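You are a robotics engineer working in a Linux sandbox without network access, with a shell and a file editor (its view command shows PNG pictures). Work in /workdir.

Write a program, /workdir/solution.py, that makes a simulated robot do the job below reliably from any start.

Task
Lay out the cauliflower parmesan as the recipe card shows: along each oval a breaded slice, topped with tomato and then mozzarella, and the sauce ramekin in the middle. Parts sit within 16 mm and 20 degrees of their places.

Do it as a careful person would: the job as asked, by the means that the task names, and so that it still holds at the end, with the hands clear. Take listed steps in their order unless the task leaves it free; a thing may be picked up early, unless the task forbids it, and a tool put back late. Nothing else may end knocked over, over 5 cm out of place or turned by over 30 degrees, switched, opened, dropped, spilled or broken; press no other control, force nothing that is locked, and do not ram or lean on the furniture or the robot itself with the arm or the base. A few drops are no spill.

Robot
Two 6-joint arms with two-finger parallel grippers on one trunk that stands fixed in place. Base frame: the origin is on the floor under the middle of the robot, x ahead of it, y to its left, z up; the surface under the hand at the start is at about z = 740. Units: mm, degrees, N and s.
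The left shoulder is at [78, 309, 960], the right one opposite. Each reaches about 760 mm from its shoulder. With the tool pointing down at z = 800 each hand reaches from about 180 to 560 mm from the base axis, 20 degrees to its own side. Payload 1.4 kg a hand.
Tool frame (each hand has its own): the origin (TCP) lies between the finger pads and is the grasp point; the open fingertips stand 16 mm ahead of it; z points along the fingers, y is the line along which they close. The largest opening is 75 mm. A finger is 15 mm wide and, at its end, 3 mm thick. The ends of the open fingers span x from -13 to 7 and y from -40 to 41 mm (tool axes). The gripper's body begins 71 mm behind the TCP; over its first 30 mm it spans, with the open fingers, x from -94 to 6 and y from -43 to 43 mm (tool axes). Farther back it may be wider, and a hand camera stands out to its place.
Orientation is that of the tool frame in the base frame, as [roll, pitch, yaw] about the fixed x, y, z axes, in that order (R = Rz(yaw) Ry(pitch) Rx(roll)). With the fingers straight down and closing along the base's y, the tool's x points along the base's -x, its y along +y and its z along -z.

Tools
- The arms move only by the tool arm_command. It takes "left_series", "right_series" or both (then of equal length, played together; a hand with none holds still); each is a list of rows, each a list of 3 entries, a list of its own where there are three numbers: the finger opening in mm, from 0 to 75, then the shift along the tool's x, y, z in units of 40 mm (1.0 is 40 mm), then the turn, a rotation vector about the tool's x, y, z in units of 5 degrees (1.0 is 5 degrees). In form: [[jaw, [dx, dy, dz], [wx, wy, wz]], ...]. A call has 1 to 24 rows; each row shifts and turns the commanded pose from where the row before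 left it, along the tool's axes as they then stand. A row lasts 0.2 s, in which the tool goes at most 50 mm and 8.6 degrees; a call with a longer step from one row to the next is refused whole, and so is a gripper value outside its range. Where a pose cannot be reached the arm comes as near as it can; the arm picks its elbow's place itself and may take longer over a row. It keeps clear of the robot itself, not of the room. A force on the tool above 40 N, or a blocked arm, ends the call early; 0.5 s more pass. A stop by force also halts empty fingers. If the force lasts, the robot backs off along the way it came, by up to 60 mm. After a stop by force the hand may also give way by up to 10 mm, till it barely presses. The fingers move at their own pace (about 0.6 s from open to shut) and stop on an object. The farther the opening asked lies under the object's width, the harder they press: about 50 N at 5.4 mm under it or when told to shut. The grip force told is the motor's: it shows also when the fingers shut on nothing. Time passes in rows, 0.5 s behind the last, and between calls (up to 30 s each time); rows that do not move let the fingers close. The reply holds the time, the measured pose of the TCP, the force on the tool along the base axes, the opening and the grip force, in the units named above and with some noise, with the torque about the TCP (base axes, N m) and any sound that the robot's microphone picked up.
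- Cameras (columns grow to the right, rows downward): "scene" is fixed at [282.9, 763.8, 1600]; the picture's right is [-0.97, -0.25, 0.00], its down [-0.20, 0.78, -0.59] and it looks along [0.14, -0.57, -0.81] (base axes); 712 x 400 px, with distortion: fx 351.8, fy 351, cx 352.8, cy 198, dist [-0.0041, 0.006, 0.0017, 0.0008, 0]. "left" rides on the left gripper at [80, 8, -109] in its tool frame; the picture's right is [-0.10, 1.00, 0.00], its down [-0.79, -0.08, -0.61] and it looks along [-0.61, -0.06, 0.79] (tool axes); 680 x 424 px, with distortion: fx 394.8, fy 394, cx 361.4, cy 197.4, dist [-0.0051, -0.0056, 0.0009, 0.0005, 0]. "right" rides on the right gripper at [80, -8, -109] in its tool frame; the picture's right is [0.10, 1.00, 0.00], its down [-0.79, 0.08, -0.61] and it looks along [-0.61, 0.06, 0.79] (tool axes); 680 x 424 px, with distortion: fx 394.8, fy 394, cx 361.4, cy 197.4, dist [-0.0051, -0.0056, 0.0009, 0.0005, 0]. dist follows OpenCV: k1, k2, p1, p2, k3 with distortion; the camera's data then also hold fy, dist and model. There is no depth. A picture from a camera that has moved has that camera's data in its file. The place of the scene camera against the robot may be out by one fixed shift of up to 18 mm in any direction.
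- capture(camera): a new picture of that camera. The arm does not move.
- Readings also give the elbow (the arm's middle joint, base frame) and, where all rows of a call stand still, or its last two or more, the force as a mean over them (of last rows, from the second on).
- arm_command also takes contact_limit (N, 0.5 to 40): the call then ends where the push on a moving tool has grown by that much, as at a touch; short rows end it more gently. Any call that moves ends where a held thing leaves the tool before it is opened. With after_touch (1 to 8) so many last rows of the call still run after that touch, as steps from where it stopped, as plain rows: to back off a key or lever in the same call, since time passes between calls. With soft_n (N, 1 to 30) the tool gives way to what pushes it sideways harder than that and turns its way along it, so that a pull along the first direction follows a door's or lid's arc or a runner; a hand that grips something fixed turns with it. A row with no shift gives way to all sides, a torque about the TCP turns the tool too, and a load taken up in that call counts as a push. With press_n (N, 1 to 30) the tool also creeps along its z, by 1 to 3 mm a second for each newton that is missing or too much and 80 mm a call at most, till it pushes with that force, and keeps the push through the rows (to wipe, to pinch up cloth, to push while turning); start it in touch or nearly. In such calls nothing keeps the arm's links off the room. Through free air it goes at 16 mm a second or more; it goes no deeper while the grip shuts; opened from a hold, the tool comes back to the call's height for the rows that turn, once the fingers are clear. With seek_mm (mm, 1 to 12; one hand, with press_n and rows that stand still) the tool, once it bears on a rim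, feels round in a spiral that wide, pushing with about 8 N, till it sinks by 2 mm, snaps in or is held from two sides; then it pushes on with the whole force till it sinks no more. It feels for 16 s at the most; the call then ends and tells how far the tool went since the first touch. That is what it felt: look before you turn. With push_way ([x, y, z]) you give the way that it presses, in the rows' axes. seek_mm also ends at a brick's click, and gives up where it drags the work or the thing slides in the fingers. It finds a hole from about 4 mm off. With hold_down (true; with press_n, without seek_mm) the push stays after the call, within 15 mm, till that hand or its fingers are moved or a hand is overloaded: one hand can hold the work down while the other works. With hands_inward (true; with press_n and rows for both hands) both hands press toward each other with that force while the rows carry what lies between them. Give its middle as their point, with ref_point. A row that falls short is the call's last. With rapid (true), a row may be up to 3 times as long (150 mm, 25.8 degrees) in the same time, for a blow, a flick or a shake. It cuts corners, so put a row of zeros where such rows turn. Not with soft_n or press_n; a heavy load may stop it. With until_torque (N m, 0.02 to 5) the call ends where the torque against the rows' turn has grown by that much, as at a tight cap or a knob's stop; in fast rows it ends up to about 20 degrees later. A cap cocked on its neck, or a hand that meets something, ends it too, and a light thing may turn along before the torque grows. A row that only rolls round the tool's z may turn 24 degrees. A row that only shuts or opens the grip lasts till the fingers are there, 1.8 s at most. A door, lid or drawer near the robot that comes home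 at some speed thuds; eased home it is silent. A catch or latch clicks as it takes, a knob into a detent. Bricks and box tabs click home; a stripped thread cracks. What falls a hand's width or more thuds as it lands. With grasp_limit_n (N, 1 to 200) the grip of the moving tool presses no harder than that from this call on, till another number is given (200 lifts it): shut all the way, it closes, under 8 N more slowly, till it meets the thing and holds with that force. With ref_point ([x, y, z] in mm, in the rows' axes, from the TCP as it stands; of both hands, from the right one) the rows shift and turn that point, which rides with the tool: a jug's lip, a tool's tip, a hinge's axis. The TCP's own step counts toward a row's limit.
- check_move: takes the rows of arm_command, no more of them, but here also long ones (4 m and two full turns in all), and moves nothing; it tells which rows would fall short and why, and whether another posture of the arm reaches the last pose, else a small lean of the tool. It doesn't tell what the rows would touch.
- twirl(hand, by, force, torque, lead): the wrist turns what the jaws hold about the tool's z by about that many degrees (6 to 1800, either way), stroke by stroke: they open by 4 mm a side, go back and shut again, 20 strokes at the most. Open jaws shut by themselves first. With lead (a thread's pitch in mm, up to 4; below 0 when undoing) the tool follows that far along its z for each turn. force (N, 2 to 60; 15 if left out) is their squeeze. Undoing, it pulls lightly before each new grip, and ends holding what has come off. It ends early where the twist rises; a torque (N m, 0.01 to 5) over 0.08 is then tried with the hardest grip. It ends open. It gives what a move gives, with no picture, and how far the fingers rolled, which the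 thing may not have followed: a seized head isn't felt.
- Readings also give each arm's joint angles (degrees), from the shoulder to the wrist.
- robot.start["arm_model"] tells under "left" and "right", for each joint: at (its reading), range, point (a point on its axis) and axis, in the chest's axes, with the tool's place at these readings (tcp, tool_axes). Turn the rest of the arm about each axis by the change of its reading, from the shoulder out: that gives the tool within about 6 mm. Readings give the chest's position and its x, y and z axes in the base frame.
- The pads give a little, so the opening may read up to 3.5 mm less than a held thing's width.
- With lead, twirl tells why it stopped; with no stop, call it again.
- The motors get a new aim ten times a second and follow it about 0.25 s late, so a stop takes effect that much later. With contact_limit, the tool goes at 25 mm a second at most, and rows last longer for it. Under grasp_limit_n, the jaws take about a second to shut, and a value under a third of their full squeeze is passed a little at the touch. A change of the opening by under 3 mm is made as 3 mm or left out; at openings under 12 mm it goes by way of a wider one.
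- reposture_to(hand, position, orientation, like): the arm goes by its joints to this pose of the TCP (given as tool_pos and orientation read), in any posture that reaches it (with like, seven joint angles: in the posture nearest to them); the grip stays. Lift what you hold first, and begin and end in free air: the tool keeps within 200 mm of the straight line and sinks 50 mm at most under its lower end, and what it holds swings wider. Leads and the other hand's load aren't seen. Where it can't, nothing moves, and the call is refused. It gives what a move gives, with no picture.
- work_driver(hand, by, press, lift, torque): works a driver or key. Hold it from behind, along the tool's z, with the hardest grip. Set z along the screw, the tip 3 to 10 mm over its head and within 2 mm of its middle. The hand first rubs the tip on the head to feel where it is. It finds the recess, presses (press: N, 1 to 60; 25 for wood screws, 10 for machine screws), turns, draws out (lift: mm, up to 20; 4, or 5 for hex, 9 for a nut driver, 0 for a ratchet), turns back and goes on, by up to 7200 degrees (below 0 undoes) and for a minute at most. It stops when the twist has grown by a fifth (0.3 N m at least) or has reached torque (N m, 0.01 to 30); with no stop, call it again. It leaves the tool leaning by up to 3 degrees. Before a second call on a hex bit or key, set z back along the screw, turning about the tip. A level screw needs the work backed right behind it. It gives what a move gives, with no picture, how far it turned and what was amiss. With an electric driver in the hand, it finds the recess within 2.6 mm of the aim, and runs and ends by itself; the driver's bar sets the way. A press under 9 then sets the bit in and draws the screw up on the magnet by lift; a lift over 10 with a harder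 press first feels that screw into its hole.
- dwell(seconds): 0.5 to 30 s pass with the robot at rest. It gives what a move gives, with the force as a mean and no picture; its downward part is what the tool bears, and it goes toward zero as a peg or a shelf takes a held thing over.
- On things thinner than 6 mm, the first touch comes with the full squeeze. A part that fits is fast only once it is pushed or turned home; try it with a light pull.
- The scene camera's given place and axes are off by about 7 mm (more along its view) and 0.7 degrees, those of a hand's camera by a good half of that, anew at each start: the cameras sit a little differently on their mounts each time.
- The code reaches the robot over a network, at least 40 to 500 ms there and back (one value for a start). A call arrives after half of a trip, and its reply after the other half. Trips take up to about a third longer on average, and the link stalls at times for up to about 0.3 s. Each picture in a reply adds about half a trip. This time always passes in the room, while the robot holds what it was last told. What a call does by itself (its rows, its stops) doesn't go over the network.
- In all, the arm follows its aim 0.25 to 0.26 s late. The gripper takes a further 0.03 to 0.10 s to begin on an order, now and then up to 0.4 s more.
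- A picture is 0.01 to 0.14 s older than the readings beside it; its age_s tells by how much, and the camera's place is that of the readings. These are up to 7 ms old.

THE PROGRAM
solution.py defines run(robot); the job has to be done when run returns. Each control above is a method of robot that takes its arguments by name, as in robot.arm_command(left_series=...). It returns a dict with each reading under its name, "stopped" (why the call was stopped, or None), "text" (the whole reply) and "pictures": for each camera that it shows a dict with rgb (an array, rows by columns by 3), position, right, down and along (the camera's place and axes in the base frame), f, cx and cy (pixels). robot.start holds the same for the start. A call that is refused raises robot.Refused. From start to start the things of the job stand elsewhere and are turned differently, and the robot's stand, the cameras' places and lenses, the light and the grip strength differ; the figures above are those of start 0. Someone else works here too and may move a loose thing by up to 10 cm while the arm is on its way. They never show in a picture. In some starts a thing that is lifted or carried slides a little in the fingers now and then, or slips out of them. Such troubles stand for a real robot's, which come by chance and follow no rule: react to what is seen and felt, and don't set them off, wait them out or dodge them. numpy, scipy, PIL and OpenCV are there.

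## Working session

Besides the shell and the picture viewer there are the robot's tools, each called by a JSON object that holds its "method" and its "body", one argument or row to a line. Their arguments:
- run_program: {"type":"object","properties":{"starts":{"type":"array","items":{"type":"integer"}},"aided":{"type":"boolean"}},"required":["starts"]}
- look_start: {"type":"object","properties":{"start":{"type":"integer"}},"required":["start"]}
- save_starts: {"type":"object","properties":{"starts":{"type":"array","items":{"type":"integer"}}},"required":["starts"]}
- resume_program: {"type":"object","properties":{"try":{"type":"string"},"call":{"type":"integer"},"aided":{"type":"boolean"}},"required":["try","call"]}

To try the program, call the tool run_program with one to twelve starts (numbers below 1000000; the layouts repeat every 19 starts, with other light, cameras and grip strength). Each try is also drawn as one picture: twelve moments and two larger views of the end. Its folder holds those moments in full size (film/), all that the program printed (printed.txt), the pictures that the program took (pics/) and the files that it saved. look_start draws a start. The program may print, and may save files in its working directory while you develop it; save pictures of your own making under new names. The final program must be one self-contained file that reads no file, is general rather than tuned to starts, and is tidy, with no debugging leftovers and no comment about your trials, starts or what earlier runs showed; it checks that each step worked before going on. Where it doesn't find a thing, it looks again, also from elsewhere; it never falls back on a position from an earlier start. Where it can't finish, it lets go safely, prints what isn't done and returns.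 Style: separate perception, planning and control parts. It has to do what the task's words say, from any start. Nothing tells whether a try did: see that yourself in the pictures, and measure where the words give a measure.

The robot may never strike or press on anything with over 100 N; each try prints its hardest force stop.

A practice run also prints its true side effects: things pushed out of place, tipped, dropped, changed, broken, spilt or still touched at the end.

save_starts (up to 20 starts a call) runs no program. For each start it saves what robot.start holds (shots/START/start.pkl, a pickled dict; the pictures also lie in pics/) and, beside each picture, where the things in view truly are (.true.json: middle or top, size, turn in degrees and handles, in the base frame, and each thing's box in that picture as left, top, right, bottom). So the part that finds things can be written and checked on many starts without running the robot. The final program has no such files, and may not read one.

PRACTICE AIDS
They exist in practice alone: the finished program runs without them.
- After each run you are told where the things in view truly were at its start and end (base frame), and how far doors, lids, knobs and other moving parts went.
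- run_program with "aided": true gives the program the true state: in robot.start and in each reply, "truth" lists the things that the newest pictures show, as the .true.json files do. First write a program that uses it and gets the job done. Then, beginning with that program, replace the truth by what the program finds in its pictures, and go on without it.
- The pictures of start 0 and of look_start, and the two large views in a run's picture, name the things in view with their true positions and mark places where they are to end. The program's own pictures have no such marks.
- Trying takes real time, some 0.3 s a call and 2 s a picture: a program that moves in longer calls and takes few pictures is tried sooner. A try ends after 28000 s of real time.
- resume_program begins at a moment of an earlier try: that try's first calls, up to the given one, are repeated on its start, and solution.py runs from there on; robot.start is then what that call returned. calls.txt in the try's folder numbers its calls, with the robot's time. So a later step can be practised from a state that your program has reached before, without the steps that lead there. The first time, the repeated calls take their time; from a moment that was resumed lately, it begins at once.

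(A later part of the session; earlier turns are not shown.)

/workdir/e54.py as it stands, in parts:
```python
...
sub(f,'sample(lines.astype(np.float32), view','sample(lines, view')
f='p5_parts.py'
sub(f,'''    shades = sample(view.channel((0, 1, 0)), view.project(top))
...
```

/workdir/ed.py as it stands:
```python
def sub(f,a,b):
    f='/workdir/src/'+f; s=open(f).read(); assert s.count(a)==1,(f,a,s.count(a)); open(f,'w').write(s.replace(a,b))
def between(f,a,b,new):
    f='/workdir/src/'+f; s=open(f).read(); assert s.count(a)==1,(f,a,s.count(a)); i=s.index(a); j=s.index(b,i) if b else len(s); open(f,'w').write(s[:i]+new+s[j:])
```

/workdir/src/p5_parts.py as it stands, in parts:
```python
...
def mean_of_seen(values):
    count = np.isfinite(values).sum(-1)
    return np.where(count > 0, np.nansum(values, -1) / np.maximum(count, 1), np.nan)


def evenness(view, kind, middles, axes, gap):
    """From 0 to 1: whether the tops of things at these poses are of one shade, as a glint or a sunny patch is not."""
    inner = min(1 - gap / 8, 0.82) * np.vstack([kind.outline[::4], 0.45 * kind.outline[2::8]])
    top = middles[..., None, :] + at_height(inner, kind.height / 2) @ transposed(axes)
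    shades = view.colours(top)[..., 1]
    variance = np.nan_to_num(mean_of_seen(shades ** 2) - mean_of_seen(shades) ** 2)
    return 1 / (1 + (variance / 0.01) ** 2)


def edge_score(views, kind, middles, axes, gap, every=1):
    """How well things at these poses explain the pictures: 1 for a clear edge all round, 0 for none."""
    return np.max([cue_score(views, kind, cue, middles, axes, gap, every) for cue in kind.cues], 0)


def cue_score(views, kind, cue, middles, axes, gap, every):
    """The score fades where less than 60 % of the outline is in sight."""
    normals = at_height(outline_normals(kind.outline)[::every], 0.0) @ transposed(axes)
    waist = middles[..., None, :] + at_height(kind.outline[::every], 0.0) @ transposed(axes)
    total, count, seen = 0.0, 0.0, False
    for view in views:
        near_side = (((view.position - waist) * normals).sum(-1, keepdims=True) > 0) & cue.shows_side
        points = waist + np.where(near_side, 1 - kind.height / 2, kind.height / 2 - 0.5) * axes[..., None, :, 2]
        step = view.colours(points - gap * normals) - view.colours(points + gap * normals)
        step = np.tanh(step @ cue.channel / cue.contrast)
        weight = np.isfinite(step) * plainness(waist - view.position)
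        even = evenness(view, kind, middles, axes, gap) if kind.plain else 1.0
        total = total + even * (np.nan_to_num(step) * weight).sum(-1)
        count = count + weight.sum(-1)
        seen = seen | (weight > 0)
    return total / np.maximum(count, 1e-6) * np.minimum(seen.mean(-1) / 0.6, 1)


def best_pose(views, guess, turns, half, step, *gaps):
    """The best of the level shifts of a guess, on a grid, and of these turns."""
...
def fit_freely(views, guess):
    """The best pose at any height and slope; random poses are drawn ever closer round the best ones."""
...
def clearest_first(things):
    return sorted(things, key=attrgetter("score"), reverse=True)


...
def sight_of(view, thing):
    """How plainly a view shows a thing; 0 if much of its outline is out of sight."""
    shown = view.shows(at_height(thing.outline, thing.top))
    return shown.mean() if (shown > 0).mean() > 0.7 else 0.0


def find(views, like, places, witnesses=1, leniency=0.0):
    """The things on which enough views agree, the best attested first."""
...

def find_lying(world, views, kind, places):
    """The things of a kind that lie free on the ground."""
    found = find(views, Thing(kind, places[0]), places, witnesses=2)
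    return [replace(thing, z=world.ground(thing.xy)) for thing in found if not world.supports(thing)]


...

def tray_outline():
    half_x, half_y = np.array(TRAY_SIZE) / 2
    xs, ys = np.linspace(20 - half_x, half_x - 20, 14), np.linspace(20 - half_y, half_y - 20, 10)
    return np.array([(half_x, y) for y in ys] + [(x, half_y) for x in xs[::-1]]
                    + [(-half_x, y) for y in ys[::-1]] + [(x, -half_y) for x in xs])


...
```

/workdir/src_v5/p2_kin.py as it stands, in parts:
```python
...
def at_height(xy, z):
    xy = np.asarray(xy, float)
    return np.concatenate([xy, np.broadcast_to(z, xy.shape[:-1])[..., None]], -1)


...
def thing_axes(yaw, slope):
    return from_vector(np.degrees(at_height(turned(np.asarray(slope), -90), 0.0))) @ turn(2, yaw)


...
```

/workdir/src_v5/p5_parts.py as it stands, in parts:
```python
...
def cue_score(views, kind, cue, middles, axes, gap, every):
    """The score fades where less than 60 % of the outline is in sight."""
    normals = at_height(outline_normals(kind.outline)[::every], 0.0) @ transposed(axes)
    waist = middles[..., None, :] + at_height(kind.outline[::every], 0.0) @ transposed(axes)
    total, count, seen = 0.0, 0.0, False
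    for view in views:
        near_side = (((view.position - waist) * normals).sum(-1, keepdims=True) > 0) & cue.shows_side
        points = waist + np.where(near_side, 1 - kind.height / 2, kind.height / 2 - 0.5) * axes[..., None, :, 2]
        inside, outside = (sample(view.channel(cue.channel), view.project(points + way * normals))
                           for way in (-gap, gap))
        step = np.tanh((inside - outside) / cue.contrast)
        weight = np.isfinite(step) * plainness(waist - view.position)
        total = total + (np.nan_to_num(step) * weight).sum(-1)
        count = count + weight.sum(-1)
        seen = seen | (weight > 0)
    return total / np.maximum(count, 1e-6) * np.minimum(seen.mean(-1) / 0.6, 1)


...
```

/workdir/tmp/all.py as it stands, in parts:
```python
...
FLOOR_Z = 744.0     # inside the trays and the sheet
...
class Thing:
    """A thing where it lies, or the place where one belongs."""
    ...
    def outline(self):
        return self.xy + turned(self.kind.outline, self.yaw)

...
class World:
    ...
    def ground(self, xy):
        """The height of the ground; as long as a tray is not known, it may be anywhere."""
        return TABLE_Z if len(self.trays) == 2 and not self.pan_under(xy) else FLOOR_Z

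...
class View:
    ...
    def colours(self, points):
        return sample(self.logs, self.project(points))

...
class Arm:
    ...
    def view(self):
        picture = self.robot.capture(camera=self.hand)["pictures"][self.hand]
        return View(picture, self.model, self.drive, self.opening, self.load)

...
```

```bash
cd /workdir && cat src/p7_control.py; cat src/dev.py src/inject.py
```

```text
# ======================================================================================
# Control
# ======================================================================================

class Arm:
    """Moves one hand to true poses.

    Friction holds a joint until its command leads it by a degree or two, so each command
    is led by that much in the way the joint is to turn. The leads are refined on the go.
    The elbow is the jerkiest joint; it rests while the hand is near the things.
    """

    # One row for turning backward, one for forward. The last two tables count for each unit of lever.
    LEADS = np.array([[-0.42, -0.6, -1.15, -1.3, -1.0, -0.72], [0.42, 0.5, 1.15, 1.1, 1.0, 0.95]])
    LEADS_BY_REACH = np.array([[0, -1.4, 0, 0, 0, 0], [0, 0.65, 0, 0, 0, 0]])
    LEADS_BY_LOAD = np.array([[0, -0.42, -0.1, 0, 0, 0], [0, -0.1, -0.2, 0, 0, 0]])

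    def __init__(self, robot, hand):
        self.robot, self.hand, self.partner = robot, hand, None
        self.model, self.lens = ArmModel(hand, robot.start), Lens(robot.start["pictures"][hand])
        self.learnt, self.jaw = np.zeros((2, 6)), 75.0
        self.held, self.load = None, None
        self.halt(robot.start)

    def _read(self, reply):
        self.angles = reply[self.hand + "_joint angles"]
        base, shoulder, _, elbow, pitch, swing, roll = self.angles
        side = self.model.side
        self.joints = np.array([-side * base, shoulder, elbow, pitch, side * (swing - 90), side * roll])
        self.opening, self.squeeze = reply[self.hand + "_grip_width"], reply[self.hand + "_finger_force"]

    def halt(self, reply):
        """After a stop of either arm, the command is about where the arm stands."""
        self._read(reply)
        self.command, self.rows_played = self.joints, np.inf

    def _tell_command(self):
        """Rows only tell steps, whose sum drifts; this tells the command itself."""
        point, axes = forward(self.command, self.model.side)
        self.rows_played = 0
        try:
            self._read(self.robot.reposture_to(
                hand=self.hand, position=point.tolist(), like=list(self.angles),
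                orientation=Rotation.from_matrix(axes).as_euler("xyz", degrees=True).tolist()))
        except self.robot.Refused as refusal:
            print(f"The {self.hand} arm goes on from where it stands: {refusal}")

    def _leads(self, joints):
        heft = self.held.kind.heft if self.held else 0.0
        return self.LEADS + self.learnt + levers(joints)[0] * (self.LEADS_BY_REACH + heft * self.LEADS_BY_LOAD)

    def _led(self, command, goal, step):
        """The command that brings the joints to a goal by this step; a joint with no step keeps its command."""
        backward, onward = self._leads(goal)
        return np.where(step == 0, command, goal + np.where(step > 0, onward, backward))

    @property
    def drive(self):
        backward, onward = self._leads(self.joints)
        return np.clip(2 * (self.command - self.joints - backward) / (onward - backward) - 1, -1, 1)

    @property
    def pose(self):
        return nearest_pose(*self.model.tool(self.joints, self.drive))

    def holds(self, doubt=False):
        """Whether the part is in the hand. The force on a soft one is too small to be sure of, so it is looked at."""
        if self.held is None:
            return False
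        kind = self.held.kind
        if doubt or self.squeeze < 0.8:
            if kind.squash:
                return shows_tomato_held(self.view())
            self._read(self.robot.dwell(seconds=1.5))
        return self.opening > 0.6 * kind.width and self.squeeze > 0.6

    def _rows(self, start, goal):
        """The rows that take the command from one set of joint angles to another."""
        (point, axes), (next_point, next_axes) = (forward(joints, self.model.side) for joints in (start, goal))
        shift, spin = axes.T @ (next_point - point), to_vector(axes.T @ next_axes)
        if np.linalg.norm(shift) > 48 or np.linalg.norm(spin) > 8.3:
            return self._rows(start, (start + goal) / 2) + self._rows((start + goal) / 2, goal)
        return [[self.jaw, (shift / 40).tolist(), (spin / 5).tolist()]]

    def _play(self, rows, command, rest=2, **options):
        """Play rows that end at `command`, and some that rest; False if they were cut short and may be tried again."""
        rows, done = rows + [[self.jaw, [0, 0, 0], [0, 0, 0]]] * rest, True
        self.command, self.rows_played = command, self.rows_played + len(rows)
        while rows and done:
            reply = self.robot.arm_command(**{self.hand + "_series": rows[:24]}, **options)
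            self._read(reply)
            rows, stopped = rows[24:], reply["stopped"]
            done = not stopped and not any("out of reach" in key for key in reply)
        if not done:
            self.halt(reply)
            if stopped:
                self.partner.halt(reply)
            else:
                self._tell_command()
        if stopped and "left the tool" not in stopped:
            raise Surprise(f"the {self.hand} arm was stopped: {stopped}", self.pose[:2])
        if self.held and not self.holds(doubt=bool(stopped)):
            slipped, self.held, self.load = self.held, None, None
            raise Surprise(f"a {slipped.kind.name} slipped out", self.pose[:2])
        return done

    def _follow(self, goals, learn):
        """Pass through these joint angles and come to rest at the last."""
        rows, joints, command, run = [], self.joints, self.command, np.zeros(6)
        elbow_rests = (goals[:, ELBOW] == joints[ELBOW]).all()
        for goal in np.clip(goals, JOINT_LOW, JOINT_HIGH):
            step = np.where(np.abs(goal - joints) > 0.08, goal - joints, 0.0)
            led = self._led(command, goal, step)
            if elbow_rests:
                led[ELBOW] = joints[ELBOW] + self._leads(goal)[:, ELBOW].mean()
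            rows += self._rows(command, led)
            joints, command, run = joints + step, led, np.where(step * run < 0, 0, run) + step
        done = self._play(rows, command)
        if done and learn:
            miss = np.where(np.abs(run) > 1.5, np.clip(joints - self.joints, -0.5, 0.5), 0)
            self.learnt = np.clip(self.learnt + 0.25 * miss * [run < 0, run > 0], -0.6, 0.6)
        return done

    def shift(self, point, step):
        """Go straight to a point near by."""
        for _ in range(3):
            way = point - self.pose[:3]
            goals = [self.model.shifted(self.joints, share * way) for share in gently(np.linalg.norm(way) / step)[1:]]
            if self._follow(np.array(goals), learn=way[2] > 0):
                return

    def nudge(self, gap):
        """Close a small gap; a joint that is already led the right way just gets the step added."""
        step = self.model.shifted(self.joints, gap) - self.joints
        step[np.abs(step) < 0.08] = 0
        command = np.where(np.sign(step) * self.drive > 0.6, self.command + step,
                           self._led(self.command, self.joints + step, step))
        command = np.clip(command, JOINT_LOW - 1.5, JOINT_HIGH + 1.5)
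        self._play(self._rows(self.command, command), command)

    def rise(self):
        safe = travel_height(self.held and self.held.kind)
        if self.pose[2] < safe - 8:
            self.shift(at_least(self.pose, safe)[:3], 10.0)

    def travel(self, pose):
        """Go to a pose in free air. For a lower pose, go over it, with the elbow as it is to be down there."""
        self.rise()
        if self.rows_played > 120 and not self.held:
            self._tell_command()
        over = at_least(pose, travel_height(self.held and self.held.kind))
        end = self.model.shifted(self.model.joints_for(*frame(pose)), over[:3] - pose[:3])
        for _ in range(3):
            poses = sweep(self.pose, over, self.model.side, 20.0 if self.held else 30.0)
            goals = self.model.joints_for(*frame(poses))
            goals += np.linspace(self.joints - goals[0], end - goals[-1], len(goals))
            if self._follow(goals[1:], learn=True):
                return
        raise Surprise(f"the {self.hand} hand cannot reach its goal", pose[:2])

    def line_up(self, point):
        """Come down to a point in free air, closely on the plumb line."""
        if self.pose[2] > point[2] + 8:
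            self.shift(point, 10.0)
        for _ in range(3):
            gap = point - self.pose[:3]
            if np.linalg.norm(gap[:2]) < 2.5:
                break
            self.nudge(np.r_[gap[:2], max(gap[2] - 3, 0)])

    def set_down(self, point):
        """Come down the last bit, where the hand may touch; returns the gap that is left."""
        self.shift(point, 4.0)
        for _ in range(2):
            gap = point - self.pose[:3]
            if gap[2] < -8 or (gap[2] > -1.5 and np.linalg.norm(gap[:2]) < 3.5):
                break
            self.nudge(np.clip(gap, -4, [4, 4, 0]))
        return point - self.pose[:3]

    def open(self, opening):
        self.held, self.load = None, None
        for _ in range(3):
            if opening != self.jaw or self.opening < opening - 5:
                self.jaw = opening
                self._play([], self.command)

    def grip(self, part):
        """A firm part is gripped by force. A soft one is gripped by width: the force limit acts too late for it."""
        kind = part.kind
        if kind.squash:
            for self.jaw in (kind.width - kind.squash + np.array([9.0, 5.0, 0.0])).tolist():
                self._play([], self.command, grasp_limit_n=200)
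            # A stop may have left the fingers' aim where they stand; this is too near to both aims to move them.
            self.jaw = (self.jaw + min(self.opening, self.jaw + 2)) / 2
            self._play([], self.command)
        else:
            self.jaw = 0.0
            self._play([], self.command, rest=3, grasp_limit_n=kind.grip_force)
        self.held = part
        middle = at_height(part.xy, part.z + kind.height / 2)
        self.load = from_hand(middle + 1.15 * (part.body - middle), self.pose)
        if not self.holds():
            self.held, self.load = None, None
            raise Surprise(f"the fingers did not close on a {kind.name}", part.xy)

    def view(self):
        picture = self.robot.capture(camera=self.hand)["pictures"][self.hand]
        return View(picture, self.model, self.drive, self.opening, self.load)

    def park(self):
        pose = parking_pose(self.model.side)
        if np.linalg.norm(self.pose[:3] - pose[:3]) > 40:
            self.travel(pose)


# ---------------------------------------------------------------- development logging
import pickle, time, traceback
np.set_printoptions(precision=1, suppress=True, linewidth=200)
LOG = []
_T0 = time.process_time()


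class _Robot:
    def __init__(self, robot):
        self._robot, self.start, self.Refused, self.n, self.t = robot, robot.start, robot.Refused, 0, 0

    def __getattr__(self, name):
        def call(**kw):
            reply = getattr(self._robot, name)(**kw)
            self.n += 1
            self.t = reply.get("time_s", self.t)
            rec = {k: v for k, v in reply.items() if k != "pictures"}
            LOG.append(("call", self.n, name, {k: v for k, v in kw.items() if "series" not in k}, rec))
            if reply.get("stopped") or any("reach" in k for k in reply):
                print("   #%d STOP" % self.n, (reply.get("stopped") or "")[:90], [reply[k][:80] for k in reply if "reach" in k])
            if name == "capture":
                self.picture = reply["pictures"][kw["camera"]]
                self.truth = reply.get("truth")
            return reply
        return call


def _wrap(cls, name, after):
    old = getattr(cls, name)
    def new(self, *a, **k):
        r = old(self, *a, **k)
        after(self, r, *a, **k)
        return r
    setattr(cls, name, new)


def _view(arm, v):
    pic = dict(arm.robot.picture)
    pic["rgb"] = cv2.imencode(".jpg", np.asarray(pic["rgb"]), [cv2.IMWRITE_JPEG_QUALITY, 96, cv2.IMWRITE_JPEG_SAMPLING_FACTOR, cv2.IMWRITE_JPEG_SAMPLING_FACTOR_444])[1]
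    LOG.append(("view", arm.robot.n, dict(t=arm.robot.t, hand=arm.hand, pic=pic, drive=v.drive, opening=v.opening, load=v.load, errors=arm.model.errors.copy(), truth=arm.robot.truth, pose=arm.pose, world=_world(_COOK[0].world))))


def _world(w):
    return dict(sheet=w.sheet and (w.sheet.xy.copy(), w.sheet.yaw), trays=[(t.xy.copy(), t.yaw) for t in w.trays], things=[(t.kind.name, t.xy.copy(), t.yaw, t.z, t.slope) for t in w.things])


def _show(w):
    print("   sheet", w.sheet.xy, round(w.sheet.yaw, 1), "trays", [(t.xy, round(t.yaw)) for t in w.trays])
    print("   " + " ".join("%s(%.0f,%.0f,%.0f%s)%.2f" % (t.kind.name[0], *t.xy, t.z, ("" if t.kind.round else ",%.0f,r%.2f" % (t.yaw, t.redness)) + (",s%.2f,%.2f" % tuple(t.slope) if np.any(t.slope) else ""), t.score) for t in w.things))


_COOK = []
_wrap(Arm, "view", _view)
def _mv(arm, kind, goal):
    LOG.append(("move", arm.robot.n, dict(hand=arm.hand, kind=kind, goal=goal, pose=arm.pose, joints=arm.joints, command=arm.command, learnt=arm.learnt, held=arm.held and arm.held.kind.name)))
_wrap(Arm, "travel", lambda arm, r, pose: _mv(arm, "go", at_least(pose, travel_height(arm.held and arm.held.kind))[:3]))
_wrap(Arm, "shift", lambda arm, r, point, step: _mv(arm, "shift", point))
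_wrap(Arm, "nudge", lambda arm, r, gap: _mv(arm, "nudge", gap))
_wrap(Arm, "set_down", lambda arm, r, point: print("   #%d down" % arm.robot.n, point, "gap", r, "w", arm.opening, arm.squeeze))
_wrap(Arm, "grip", lambda arm, r, part: print("   #%d grip" % arm.robot.n, arm.opening, arm.squeeze))
_wrap(Calibration, "add", lambda c, r, s: print("   sighting", s.model.hand, s.count, "%.2f" % s.share, s.stay, c.stays[-1]) if s.share < .85 or s.stay or c.count(s.model) == 1 else None)
_wrap(Scout, "begin", lambda s, r: [print("   calibrated #%d" % a.robot.n, a.model.errors, "cpu %.0f" % (time.process_time() - _T0)) for a in s.arms.values()])
_wrap(Scout, "take_stock", lambda s, r, *a: (_show(s.world), r and print("   faint", [(t.kind.name[0], t.xy.round(), round(t.z), round(t.score, 2)) for t in clearest_first(r)[:4]])))
_old_confirm = Scout.confirm
def _confirm(s, arm, thing, like):
    xy, yaw, n = thing.xy.copy(), thing.yaw, sum(l[0] == "view" for l in LOG)
    _old_confirm(s, arm, thing, like)
    print("   #%d confirm" % arm.robot.n, thing.xy - xy, "" if thing.kind.round else round(wrap(thing.yaw - yaw), 1), "views", sum(l[0] == "view" for l in LOG) - n)
Scout.confirm = _confirm
_wrap(Scout, "last_look", lambda s, r, arm, part: print("   #%d look" % arm.robot.n, r))
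_wrap(World, "move", lambda w, r, pan, moved: None)
_old_place = Scout.confirm_place
def _place(s, arm, place, like):
    n = sum(l[0] == "view" for l in LOG)
    r = _old_place(s, arm, place, like)
    print("   #%d place" % arm.robot.n, r.xy - place.xy, round(r.yaw - place.yaw, 1), "views", sum(l[0] == "view" for l in LOG) - n)
    return r
Scout.confirm_place = _place
_old_carry = Cook.carry_out
def _carry(c, t):
    print("#%d %s %s %s -> %s cost %.1f" % (c.arms["left"].robot.n, t.hand, t.part.kind.name, t.part.xy, t.place.xy, t.cost), t.pick, t.opening)
    _old_carry(c, t)
Cook.carry_out = _carry
_old_survey = Scout.survey
def _survey(s, where=None):
    print("#%d survey" % s.arms["left"].robot.n, where)
    _old_survey(s, where)
    print("   things", len(s.world.things), s.world.things[-1].xy, s.world.things[-1].z, s.world.things[-1].slope, s.world.things[-1].score)
Scout.survey = _survey
_wrap(Cook, "__init__", lambda c, r, robot: _COOK.append(c))
_run = run


def run(robot):
    import io, contextlib
    robot, out = _Robot(robot), io.StringIO()
    try:
        with contextlib.redirect_stdout(out):
            _run(robot)
    except Exception:
        out.write(traceback.format_exc())
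    finally:
        open("trace.txt", "w").write(out.getvalue())
        print("\n".join(l for l in out.getvalue().splitlines() if not l.startswith(("   ", "#"))))
        print("calls", robot.n, "time", robot.t, "cpu", round(time.process_time() - _T0), "MB", __import__("resource").getrusage(0).ru_maxrss // 1000)
        start = dict(robot.start)
        pickle.dump((start, LOG), open("log.pkl", "wb"))
# fault injection: let the part fall somewhere on the way
_rng = np.random.default_rng(0)
_old_play = Arm._play
_state = dict(armed=None, n=0)
_old_grip = Arm.grip
def _grip(arm, part):
    _old_grip(arm, part)
    if _state["n"] == 0:
        _state["rng"] = np.random.default_rng(int(abs(arm.robot.start["left_tool_pos"][0] * 10 + arm.robot.start["right_tool_pos"][1] * 1000)))
    _state["n"] += 1
    r = _state["rng"]
    _state["armed"] = r.uniform(0.15, 1) if part.kind is not RAMEKIN and r.random() < 0.4 and _state.setdefault("drops", 0) < 6 else None
Arm.grip = _grip
def _play(arm, rows, command, rest=2, **o):
    if arm.held and _state["armed"] and len(rows) > 8 and arm.pose[2] > 810:
        k = int(len(rows) * _state["armed"]); _state["armed"] = None; _state["drops"] += 1
        z = [[0, 0, 0], [0, 0, 0]]
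        rows = rows[:k] + [[min(arm.opening + 7, 75)] + z] * 3 + rows[k:]
        print("DROP", arm.held.kind.name, arm.robot.n)
    return _old_play(arm, rows, command, rest, **o)
Arm._play = _play
```

```bash
cd /workdir && cat ed.py; cat t41.py; echo ------; cat t42.py; echo -----; cat t43.py; echo ----; cat t44.py; echo ----; cat t38.py; echo ---; cat logs.py; cat ev.py
```

```text
def sub(f,a,b):
    f='/workdir/src/'+f; s=open(f).read(); assert s.count(a)==1,(f,a,s.count(a)); open(f,'w').write(s.replace(a,b))
def between(f,a,b,new):
    f='/workdir/src/'+f; s=open(f).read(); assert s.count(a)==1,(f,a,s.count(a)); i=s.index(a); j=s.index(b,i) if b else len(s); open(f,'w').write(s[:i]+new+s[j:])
from logs import *
def truth_map(L):
    V=[l for l in L if l[0]=='view' and l[2]['world']['sheet']]
    W=mkworld(V[-1][2]['world']); TS=[t for l in V for t in l[2]['truth'] if t['name'][:5]=='lined'][0]
    return lambda c: W.sheet.xy+turned(np.array(c[:2])-TS['centre'][:2],wrap(W.sheet.yaw-TS['yaw'],180))
if __name__=='__main__':
  out=[]
  TABLE_=np.array([440.0,160.0])+grid(260,620,4)
  for d in sorted(glob.glob('runs/019*')+glob.glob('runs/02[12]*')+glob.glob('runs/018*'))[int(sys.argv[1])::2]:
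    try: start,L=pickle.load(open(d+'/log.pkl','rb'))
    except Exception: continue
    tr=truth_map(L); V=[l for l in L if l[0]=='view' and l[2]['world']['sheet'] and l[2]['load'] is None]
    E={l[2]['hand']:l[2]['errors'] for l in V}
    if len(E['left'])<17: continue
    V=[l for l in V if not l[2]['world']['things']]+[l for l in V if l[2]['world']['things']][::4]
    for l in V:
        v=mkview(start,l[2],E[l[2]['hand']])
        T=[t for t in l[2]['truth'] if t['name'][:5]=='vegan']
        for f in find_in(v,Thing(MOZZARELLA,np.zeros(2)),TABLE_,0.15):
            dd=[(np.linalg.norm(tr(t['centre'])-f.xy),t['centre'][2]) for t in T]
            lab=1 if any(a<14 and z<751 for a,z in dd) else -1 if any(a<(60 if z>751 else 25) for a,z in dd) else 0
            if lab<0: continue
            # a rectified patch at the top's height
            P=f.xy+grid(32,32,1.0); px=v.project(at_height(P,f.top))
            patch=np.stack([np.where(sample(v.hidden,px)<.5,sample(v.logs[...,c],px),np.nan) for c in range(3)],-1).reshape(65,65,3).astype(np.float16)
            cs=[float(cue_score([v],MOZZARELLA,c,f.middle,np.eye(3),g,1)) for c in MOZZARELLA.cues for g in (1.5,0.7)]
            out.append(dict(run=d[5:],n=l[1],lab=lab,xy=f.xy,score=f.score,cs=cs,patch=patch,cam=v.position,sight=sight_of(v,f),bright=float(np.percentile(v.logs[...,1],90))))
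    print(d,len(out),flush=True)
  pickle.dump(out,open('tmp/moz%s.pkl'%sys.argv[1],'wb'))
------
from logs import *
import warnings; warnings.simplefilter('ignore')
D=pickle.load(open('tmp/moz0.pkl','rb'))+pickle.load(open('tmp/moz1.pkl','rb'))
lab=np.array([d['lab'] for d in D]); sc=np.array([d['score'] for d in D])
P=np.array([d['patch'] for d in D],np.float32); R=np.hypot(*grid(32,32,1.0).T).reshape(65,65)
if __name__=='__main__':
  for t in (.47,.62,.72,.8,.9): print(t,(sc[lab==1]>t).sum(),(sc[lab==0]>t).sum())
  I=P[:,R<16]; red=I[...,0]-I[...,1]; yel=I[...,1]-I[...,2]; g=I[...,1]
  F=dict(red=np.nanmean(red,1),yel=np.nanmean(yel,1),sred=np.nanstd(red,1),syel=np.nanstd(yel,1),sg=np.nanstd(g,1),rel=np.nanmean(g,1)-[d['bright'] for d in D],sight=np.array([d['sight'] for d in D]),
     sharp=np.array([max(d['cs'][1],d['cs'][3]) for d in D]))
  for k,v in F.items(): print(k,'true',np.nanpercentile(v[(lab==1)&(sc>.62)],[.5,2,10,50,90,98,99.5]),'false',np.nanpercentile(v[(lab==0)&(sc>.62)],[2,10,25,50,75,90,98]))
  rng=np.random.default_rng(0); ims=[]
  for l in (0,1):
    idx=rng.choice(np.where((lab==l)&(sc>.62)&(sc<(1 if l==0 else .8)))[0],72,replace=True)
    ims+=[np.clip(np.exp(np.nan_to_num(P[i]))-8,0,255).astype(np.uint8)[...,::-1] for i in idx]
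  cv2.imwrite('tmp/a.png',np.vstack([np.hstack(ims[i:i+18]) for i in range(0,144,18)]))
-----
from t42 import *
c=lambda r,n:circle(r,n)
def at(pts,mix):
    img=P@np.float32(mix)
    return np.array([sample(im,pts+32) for im in img])
G=at(np.vstack([c(16.5,16),c(8,8),np.zeros((1,2))]),(0,.7,.3))
def spread(G): return np.nanstd(G,1)
ring=G[:,:16]; 
sym=(ring[:,:8]+ring[:,8:])/2
f={}
f['std']=np.nanstd(G,1)
f['dome']=np.nanmean(G[:,16:],1)-np.nanmean(ring,1)
f['bend']=np.nanmean(np.abs(ring-2*at(c(8.25,16),(0,.7,.3))+G[:,-1:]),1)
f['radial']=np.nanmean(np.abs(at(c(10,16),(0,.7,.3))-ring),1)
f['radialS']=np.nanmean(at(c(10,16),(0,.7,.3))-ring,1)
f['radialY']=np.nanmean(at(c(10,16),(.5,.5,-1))-at(c(16.5,16),(.5,.5,-1)),1)
sight=np.array([d['sight'] for d in D])
for k,v in f.items():
    v=np.nan_to_num(v); print(k,'true',np.percentile(v[(lab==1)&(sc>.62)],[2,10,50,90,98,99.5]).round(3)*100,'false',np.percentile(v[(lab==0)&(sc>.62)],[2,10,25,50,75,90]).round(3)*100)
    for kk in (1,2,4,6):
        s=sc-kk*np.abs(v); print('   k',kk,[((s[lab==1]>t).sum().item(),(s[lab==0]>t).sum().item()) for t in (.4,.47,.55,.62,.72)])
----
from logs import *
import re
RAWM=replace(MOZZARELLA,plain=False)
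_hc=has_colour
import lib
lib.has_colour=lambda k,r,y:_hc(MOZZARELLA if k is RAWM else k,r,y)
for run in ('023_start55','023_start58','023_start62','023_start63','022_start57','022_start60','022_start61','022_start62'):
    start,L=load(run); tr=open(f'runs/{run}/trace.txt').read()
    for k,n,x,y in re.findall(r'a (\w+) \w+ does not lie between the fingers.\n#(\d+) survey \[ *(\S+) +(\S+) *\]',tr)[:4]:
        l=[l for l in L if l[0]=='view' and l[1]<=int(n)][-1]; v=mkview(start,l[2]); xy=np.array([float(x),float(y)])
        kinds={'tomato':[TOMATO],'mozzarella':[MOZZARELLA,RAWM],'breaded':[SLICE],'sauce':[RAMEKIN],'unbreaded':[]}[k]
        print(run,l[1],k,'lean %.0f'%l[2]['pose'][4],'plain %.2f'%plainness(at_height(xy,755)-v.position),[[((f.xy-xy).round(1),round(f.score,2)) for f in find_in(v,Thing(K,xy),xy+grid(24,24,4),0.3)[:1]] for K in kinds])
----
from logs import *
cases=[('018_start21',range(667,682),TOMATO),('018_start21',range(296,317),TOMATO),('020_start44',range(196,211),SLICE),('020_start46',range(318,331),TOMATO),('020_start46',range(340,359),TOMATO),('020_start46',range(444,455),MOZZARELLA),('020_start46',range(526,540),MOZZARELLA),('020_start46',range(526,580),MOZZARELLA),('020_start46',range(648,670),MOZZARELLA),('020_start44',range(186,200),SLICE),('020_start45',range(480,502),TOMATO)]
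for run,rng,kind in cases:
    start,L=load(run); V=[l for l in L if l[0]=='view' and l[1] in rng and l[2]['load'] is None]
    W=mkworld(V[0][2]['world']); TS=[t for l in V for t in l[2]['truth'] if t['name'][:5]=='lined'][0]
    def tr(c): return np.r_[W.sheet.xy+turned(np.array(c[:2])-TS['centre'][:2],wrap(W.sheet.yaw-TS['yaw'],180)),c[2]-kind.height/2]
    nm={TOMATO:'tomat',SLICE:'bread',MOZZARELLA:'vegan'}[kind]
    T={tuple(t['centre']):t for l in V for t in l[2]['truth'] if t['name'][:5]==nm}.values()
    t=max(T,key=lambda t:t['tilt']*10+min([np.linalg.norm(tr(t['centre'])[:2]-o.xy) for o in W.of_kind(kind)]+[300]))
    c=tr(t['centre']); W.things=[o for o in W.things if o.kind is not kind or np.linalg.norm(o.xy-c[:2])>20]
    views=[mkview(start,l[2]) for l in V]; print(run,rng,'truth foot',c.round(),t['tilt'],len(views),'views')
    P=np.round(c[:2])+grid(170,170,4); t0=time.time()
    def new(F): return [f for f in F if all(f.distance(o)>30 or abs(f.z-o.z)>6 for o in W.of_kind(kind,RAW_SLICE))]
    print('   lying',[((f.xy-c[:2]).round(),round(f.score,2)) for f in new(find_lying(W,views,kind,P))])
    for f in new(find_fallen(W,views,kind,P))[:4]: print('   fallen',(f.xy-c[:2]).round(),round(f.z),np.degrees(np.linalg.norm(f.slope)).round(),bearing(np.array(f.slope)).round(),round(f.score,2))
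    print('   %.1fs'%(time.time()-t0))
---
from lib import *
from tools_view import montage
def load(run):
    d=glob.glob(f'/workdir/runs/{run}*')[0] if not run.startswith('/') else run
    return pickle.load(open(d+'/log.pkl','rb'))
def mkview(start,d,errors=None):
    m=ArmModel(d['hand'],start); m.errors=np.r_[d['errors'],0][:17] if errors is None else errors
    pic=dict(d['pic']); pic['rgb']=cv2.imdecode(pic['rgb'],1)
    return View(pic,m,d['drive'],d['opening'],d['load'])
KN={k.name:k for k in (SLICE,RAW_SLICE,TOMATO,MOZZARELLA,RAMEKIN)}
def mkworld(w):
    W=World(); W.sheet=w['sheet'] and Pan(SHEET_SIZE,*w['sheet']); W.trays=[Pan(TRAY_SIZE,*t) for t in w['trays']]
    W.things=[Thing(KN[t[0]],*t[1:]) for t in w['things']]; return W
def draw(start,l,over=True):
    v=mkview(start,l[2]); im=v.rgb[...,::-1].copy(); W=mkworld(l[2]['world'])
    if over:
        for t in W.things:
            for q in v.project(at_height(t.outline,t.top)): 
                if abs(q).max()<2000: cv2.circle(im,tuple(np.round(q).astype(int)),1,(255,0,0),-1)
        if W.sheet:
            for q in v.project(at_height(W.sheet.place(PATTERN[::3]),744)):
                if abs(q).max()<2000: cv2.circle(im,tuple(np.round(q).astype(int)),1,(0,160,0),-1)
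    cv2.putText(im,'#%d %s'%(l[1],l[2]['hand']),(5,415),0,.7,(0,255,255),2); return im
def show(run,lo,hi=None,cols=3,over=True,scale=1,out='tmp/a.png'):
    start,L=load(run); ns=lo if hi is None else range(lo,hi+1)
    ims=[draw(start,l,over) for l in L if l[0]=='view' and l[1] in ns]; montage(ims,min(cols,len(ims)),out,scale); print(len(ims),'views')
def calls(run,lo,hi):
    start,L=load(run)
    for l in L:
        if l[0]=='call' and lo<=l[1]<=hi and l[2]!='capture':
            r=l[4]; print(l[1],l[2],l[3] if l[2]=='arm_command' else '',r.get('time_s'),[(r.get(h+'_tool_pos'),r.get(h+'_grip_width'),r.get(h+'_finger_force')) for h in SIDES if r.get(h+'_tool_pos',[0,0,0])[2]<900],r.get('stopped') or '',r.get('sound',''))
def moves(run,lo,hi):
    start,L=load(run)
    for l in L:
        if l[0]=='move' and lo<=l[1]<=hi:
            d=l[2]; print(l[1],d['hand'][0],d['kind'],d['goal'].round(1),'pose',d['pose'].round(1),'j',d['joints'].round(1),'lead',(d['command']-d['joints']).round(1))
from logs import *
import re
def judge(T):
    S=[t for t in T if t['name'][:5]=='lined'][0]; S=Pan(SHEET_SIZE,np.array(S['centre'][:2]),S['yaw']); out=[]
    for nm,z in (('bread',753),('tomat',767),('vegan',778),('sauce',762)):
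        P=S.place(OVAL_CENTRES) if nm!='sauce' else [S.xy]; TT=[t for t in T if t['name'][:5]==nm]
        e=[min([np.linalg.norm(p-t['centre'][:2])+99*(abs(t['centre'][2]-z)>2 or t['tilt']>5) for t in TT]+[999]) for p in P]
        out.append('%s %.1f'%(nm[0],max(e)))
        if nm=='bread': out.append('yaw %.0f%s'%(max(abs(wrap(t['yaw']-S.yaw,180)) for t in TT),'' if np.ptp([abs(wrap(t['yaw']-S.yaw))>90 for t in TT]*np.ones(1))==0 else ' FLIP'))
    return ' '.join(out)
for d in sorted(sum((glob.glob(f'runs/{r}*') for r in sys.argv[1:]),[])):
    start,L=pickle.load(open(d+'/log.pkl','rb')); V=[l for l in L if l[0]=='view']
    last=max(l[1] for l in L if l[0]=='move' and l[2]['held']); T={}
    for l in V:
        if l[1]>last and l[2]['truth']:
            for t in l[2]['truth']: T[(t['name'],tuple(np.round(np.array(t['centre'])/6)))]=t
    tr=open(d+'/trace.txt').read(); F=max(np.linalg.norm(l[4][h+'_force']) for l in L if l[0]=='call' and l[2]!='capture' for h in SIDES)
    print(d[5:],judge(list(T.values())) if T else '','| picks',len(re.findall(r'#\d+ grip',tr)),'views',len(V),'maxF %.0f'%F,'sounds',{l[4]['sound'] for l in L if l[0]=='call' and l[4].get('sound')} or '')
```

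```bash
cd /workdir && cat src/p3_view.py; ls runs | tail -30; df -h /workdir | tail -1
```

```text
# ======================================================================================
# Perception: pictures
# ======================================================================================

# The edge that a finger shows to its camera, as (x, outward from the opening, z) in the tool frame.
FINGER_EDGE = np.array([(6.5, 16.9, -35), (6.5, 8.1, -15), (6.5, 5.4, -3), (5.7, 2.85, 16),
                        (5.7, 0.2, 16), (-5.5, 0, 16), (-23, 0.1, -5), (-38, 1.5, -20)])
FINGER_ROOT = np.array([(-60, 2, -40), (-20, 2, -75), (6.5, 27, -75), (6.5, 25, -50)])
PALM = np.array([(8, -62, -62), (8, 62, -62), (8, 62, -100), (8, -62, -100)])


def on_finger(points, opening, sign):
    return points * [1, sign, 1] + [0, sign * opening / 2, 0]


def sample(image, pixels):
    """Bilinear look-up at any array of (column, row); NaN outside the picture."""
    count = pixels.size // 2
    block = np.resize(pixels.astype(np.float32), (count // 256 + 1, 256, 2))
    values = cv2.remap(np.asarray(image, np.float32), block, None, cv2.INTER_LINEAR, borderValue=[np.nan] * 4)
    return values.reshape(-1, *image.shape[2:])[:count].reshape(pixels.shape[:-1] + image.shape[2:]).astype(float)


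class Lens:
    def __init__(self, picture):
        self.focal = np.array([picture["f"], picture.get("fy", picture["f"])])
        self.middle = np.array([picture["cx"], picture["cy"]])
        self.distortion = np.array(picture.get("dist", np.zeros(5)))
        self.shape = np.shape(picture["rgb"])[:2]

    def project(self, points, position, axes):
        local = (points - position) @ axes
        depth = np.maximum(local[..., 2], 1.0)
        x, y = local[..., 0] / depth, local[..., 1] / depth
        k1, k2, p1, p2, k3 = self.distortion
        r2 = np.minimum(x * x + y * y, 2.0)
        gain = 1 + r2 * (k1 + r2 * (k2 + r2 * k3))
        xy = np.clip(x * y, -1, 1)
        bent = np.stack([x * gain + 2 * p1 * xy + p2 * (r2 + 2 * np.minimum(x * x, 2)),
                         y * gain + 2 * p2 * xy + p1 * (r2 + 2 * np.minimum(y * y, 2))], -1)
        return bent * self.focal + self.middle

    def normals(self, points, tangents, position, axes):
        """Pixels of the points of a curve, and the curve's unit normals in the picture."""
        pixels = self.project(points, position, axes)
        along = self.project(points + 0.2 * tangents, position, axes) - pixels
        along /= np.linalg.norm(along, axis=-1, keepdims=True) + 1e-9
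        return pixels, np.stack([-along[..., 1], along[..., 0]], -1)

    def hidden(self, mount, opening, load):
        """1 at the pixels that the gripper and its load (points in the tool frame) cover, else 0."""
        mask = np.zeros(self.shape, np.uint8)
        finger = np.vstack([FINGER_EDGE, FINGER_ROOT])
        for shape in (on_finger(finger, opening, 1), on_finger(finger, opening, -1), PALM, load):
            if shape is not None:
                corners = np.round(np.clip(self.project(shape, *mount), -3000, 3000)).astype(np.int32)
                cv2.fillPoly(mask, [cv2.convexHull(corners) if shape is load else corners], 1)
        return cv2.dilate(mask, np.ones((9, 9), np.uint8))


def plainness(offsets):
    """From 0 to 1: how well a camera shows what lies at these offsets from it; near and steep is best."""
    distance = np.linalg.norm(offsets, axis=-1)
    return np.clip((-offsets[..., 2] / distance - 0.3) / 0.5, 0, 1) * np.clip((720 - distance) / 500, 0, 1) ** 0.5


class View:
    """A hand camera's picture, with the arm's state.

    `logs` are the logarithms of red, green and blue, whose steps are the same in sun and
    shade; they are NaN where the gripper hides the view.
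    """

    def __init__(self, picture, model, drive, opening, load=None):
        self.model, self.drive, self.opening, self.load = model, drive, opening, load
        self.lens = Lens(picture)
        self.joints = model.joints_at(picture)
        self.rgb = np.asarray(picture["rgb"])
        self.refresh()

    def refresh(self):
        """Take over the newest calibration."""
        self.position, self.axes = self.model.camera(self.joints, self.drive)
        self.logs = np.log(cv2.GaussianBlur(self.rgb.astype(np.float32), (0, 0), 0.9) + 8)
        self.logs[self.lens.hidden(self.model.mount(), self.opening, self.load) > 0] = np.nan

    def project(self, points):
        return self.lens.project(points, self.position, self.axes)

    def colours(self, points):
        return sample(self.logs, self.project(points))

    def shows(self, points):
        """How plainly it shows these points; 0 where it doesn't."""
        return np.isfinite(self.colours(points)[..., 0]) * plainness(points - self.position)

    def behind(self, points, things):
        """Which points are covered by any of the things."""
        covered = np.zeros(len(points), bool)
        for thing in things:
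            for z in np.linspace(thing.z, thing.top, 3):
                share = (z - points[:, 2:]) / (self.position[2] - points[:, 2:])
                crossing = points + share * (self.position - points)
                covered |= (share[:, 0] >= 0) & (thing.gap(crossing[:, :2]) < 1)
        return covered


def locate_fingers(views):
    """Where the TCP lies in the camera's frame, from the fingers' edges in views of a bright ground."""
    view = views[-1]
    bright = np.mean([v.rgb.max(2) / np.percentile(v.rgb.max(2), 90) for v in views], 0)
    bright = np.log(cv2.GaussianBlur(bright, (0, 0), 0.8) + 0.12)
    position, axes = view.model.given_mount
    points, tangents = [], []
    for sign in (1, -1):
        corners = on_finger(FINGER_EDGE, view.opening, sign)
        for start, end, count in zip(corners, corners[1:], (6, 6, 8, 4, 4, 8, 4)):
            points += [start + (end - start) * (k + 1) / (count + 1) for k in range(count)]
            tangents += [sign * (end - start) / np.linalg.norm(end - start)] * count
    points, tangents = np.array(points), np.array(tangents)

    _, outward = view.lens.normals(points, tangents, position, axes)
    shifts = np.array(list(itertools.product(range(-12, 13), range(-12, 13), range(-12, 13, 2)))) @ axes.T
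    pixels = view.lens.project(points - shifts[:, None], position, axes)
    contrast = sample(bright, pixels + 2.5 * outward) - sample(bright, pixels - 2.5 * outward)
    shift = shifts[np.tanh(contrast / 0.6).mean(1).argmax()]

    for reach in (5, 3, 3):
        pixels, outward = view.lens.normals(points, tangents, position + shift, axes)
        steps = np.arange(-reach - 1, reach + 1.01, 0.25)
        profile = np.exp(sample(bright, pixels[:, None] + steps[:, None] * outward[:, None]))
        slope = profile[:, 8:] - profile[:, :-8]
        weight = np.clip(slope - 0.6 * slope.max(1, keepdims=True), 0, None) + 1e-9
        edges = pixels + (weight @ steps[4:-4] / weight.sum(1))[:, None] * outward

        def misfit(trial):
            return ((view.lens.project(points, position + trial, axes) - edges) * outward).sum(1)

        fit = least_squares(misfit, shift, loss="cauchy", f_scale=0.7)
        shift = fit.x
    return -axes.T @ (position + shift) if np.mean(np.abs(fit.fun) < 1) > 0.7 else None

019_start30
019_start31
019_start32
019_start34
019_start35
019_start36
019_start37
020_start44
020_start45
020_start46
021_start44
021_start45
021_start47
021_start48
022_start52
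022_start53
022_start55
022_start56
022_start57
022_start58
022_start60
022_start61
022_start62
022_start63
023_start54
023_start55
023_start58
023_start59
023_start62
023_start63
/dev/vda        252G  5.1G   77G   7% /
```

```bash
cd /workdir && cp -r src src_v6 && cat > tmp/e1.py <<'EOF'
import sys; sys.path.insert(0,'/workdir')
from ed import *
between('p5_parts.py','def evenness(view','def edge_score','')
sub('p5_parts.py','''        even = evenness(view, kind, middles, axes, gap) if kind.plain else 1.0
        total = total + even * (np.nan_to_num(step) * weight).sum(-1)
''','''        total = total + (np.nan_to_num(step) * weight).sum(-1)
''')
between('p5_parts.py','def find_lying','def tray_outline','''def vetted(views, thing):
    """A plain thing scores less if its top is not of one shade, for then it may be a glint or a sunny patch."""
    kind, sights = thing.kind, np.array([sight_of(view, thing) for view in views])
    if not kind.plain or not sights.any():
        return thing
    inner = np.vstack([0.8 * kind.outline[::4], 0.4 * kind.outline[2::8]])
    top = thing.middle + at_height(inner, kind.height / 2) @ thing_axes(thing.yaw, thing.slope).T
    shades = np.array([view.colours(top)[:, 1] for view in views])
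    variances = np.nan_to_num(mean_of_seen(shades ** 2) - mean_of_seen(shades) ** 2)
    evenness = np.average(1 / (1 + (variances / 0.01) ** 2), weights=sights)
    return replace(thing, score=thing.score * (0.7 + 0.3 * evenness))


def find_lying(world, views, kind, places):
    """The things of a kind that lie free on the ground."""
    found = [vetted(views, thing) for thing in find(views, Thing(kind, places[0]), places, witnesses=2)]
    return clearest_first(replace(thing, z=world.ground(thing.xy)) for thing in found if not world.supports(thing))


def find_fallen(world, views, kind, places):
    """The things of a kind in any pose, also on others or leaning on them."""
    things = []
    for z in FLOOR_Z + np.array([4, 16, 30]):
        for guess in find(views, Thing(kind, places[0], z=z), places, leniency=0.15)[:8]:
            thing = fit_freely(views, guess)
            supports = world.supports(thing)
            level = min([world.ground(thing.xy)] + supports, key=lambda level: abs(level - thing.z))
            if abs(level - thing.z) < 7 and (not supports or np.linalg.norm(thing.slope) < 0.12):
                thing = best_pose(views, replace(thing, z=level, slope=(0, 0)), [0], 6, 1.0, 1.5)
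            if sum(sight_of(view, thing) > 0.2 for view in views) > 1:
                things.append(vetted(views, thing))
    return clearest_first(things)


''')
EOF
python tmp/e1.py; grep -n "def thing_axes" -A12 src/p2_kin.py; cat lib.py; grep -n "mozzarella\|faint" runs/022_start62/trace.txt | head -30
```

```text
67:def thing_axes(yaw, slope):
68-    return from_vector(np.degrees(at_height(turned(np.asarray(slope), -90), 0.0))) @ turn(2, yaw)
69-
70-
71-def hand_axes(yaw, lean):
72-    """Tool axes with a level closing line and the fingers leaning toward the heading `yaw`."""
73-    return turn(2, yaw) @ turn(1, -np.asarray(lean, float)) @ POINTING_DOWN
74-
75-
76-def hand_pose(point, yaw, lean):
77-    """A pose of the hand is x, y and z of the TCP, yaw and lean."""
78-    return np.stack(np.broadcast_arrays(*np.moveaxis(point, -1, 0), yaw, lean), -1)
79-
import glob,pickle,sys,time
src=''.join(open(f).read() for f in sorted(glob.glob('/workdir/src/p*.py')))
open('/workdir/tmp/all.py','w').write(src)
exec(compile(src,'/workdir/tmp/all.py','exec'))
np.set_printoptions(precision=2,suppress=True,linewidth=190)
112:#452 left mozzarella slice [303.  378.7] -> [317.2 267.8] cost 0.2 [302.5 378.7 761.5   0.    0. ] 60.0
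113:Looking again: a mozzarella slice is not where it was.
118:#473 left mozzarella slice [421.4 346.2] -> [491.6 242.5] cost 0.2 [421.4 344.8 762.   90.    5. ] 60.0
122:Looking again: the fingers did not close on a mozzarella slice.
127:#503 left mozzarella slice [408.  210.3] -> [491.6 241.1] cost 0.0 [406.6 210.6 762.  350.    5. ] 60.0
128:Looking again: a mozzarella slice is not where it was.
133:#524 left mozzarella slice [312.  -37.8] -> [315.1 267.7] cost 0.0 [311.1 -36.7 762.  310.    5. ] 60.0
141:#544 right mozzarella slice [ 303.9 -183.5] -> [302.6 168.4] cost 0.3 [ 301.8 -185.9  762.6   50.    15. ] 60.0
149:#565 left mozzarella slice [ 407.  -116.2] -> [477.2 142.7] cost 1.1 [ 406.5 -113.   762.6  280.    15. ] 60.0
157:#590 left mozzarella slice [418.6 341. ] -> [491.2 242.6] cost 1.9 [418.8 339.6 762.  100.    5. ] 60.0
161:Looking again: the fingers did not close on a mozzarella slice.
166:#618 left mozzarella slice [421.3 343.6] -> [490.8 242.2] cost 3.7 [422.7 339.8 762.8 110.   20. ] 60.0
168:Looking again: a mozzarella slice does not lie between the fingers.
172:   faint [('m', array([273., 225.]), 740, np.float64(0.58)), ('m', array([273., 223.]), 739, np.float64(0.57)), ('m', array([553., 361.]), 777, np.float64(0.55)), ('m', array([381., 337.]), 794, np.float64(0.54))]
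175:   faint [('m', array([ 548., -227.]), 744, 0.61), ('m', array([ 702., -171.]), 744, 0.6), ('m', array([ 502., -193.]), 744, 0.58), ('m', array([388., 353.]), 781, np.float64(0.54))]
177:#728 right mozzarella slice [ 548.4 -226.6] -> [491.2 240.9] cost 18.1 [ 540.1 -227.1  760.8    3.3   50. ] 60.0
181:Looking again: the fingers did not close on a mozzarella slice.
186:#755 left mozzarella slice [ 502.4 -188.3] -> [489.9 241.7] cost 13.1 [ 495.7 -184.4  761.4  330.    45. ] 60.0
```

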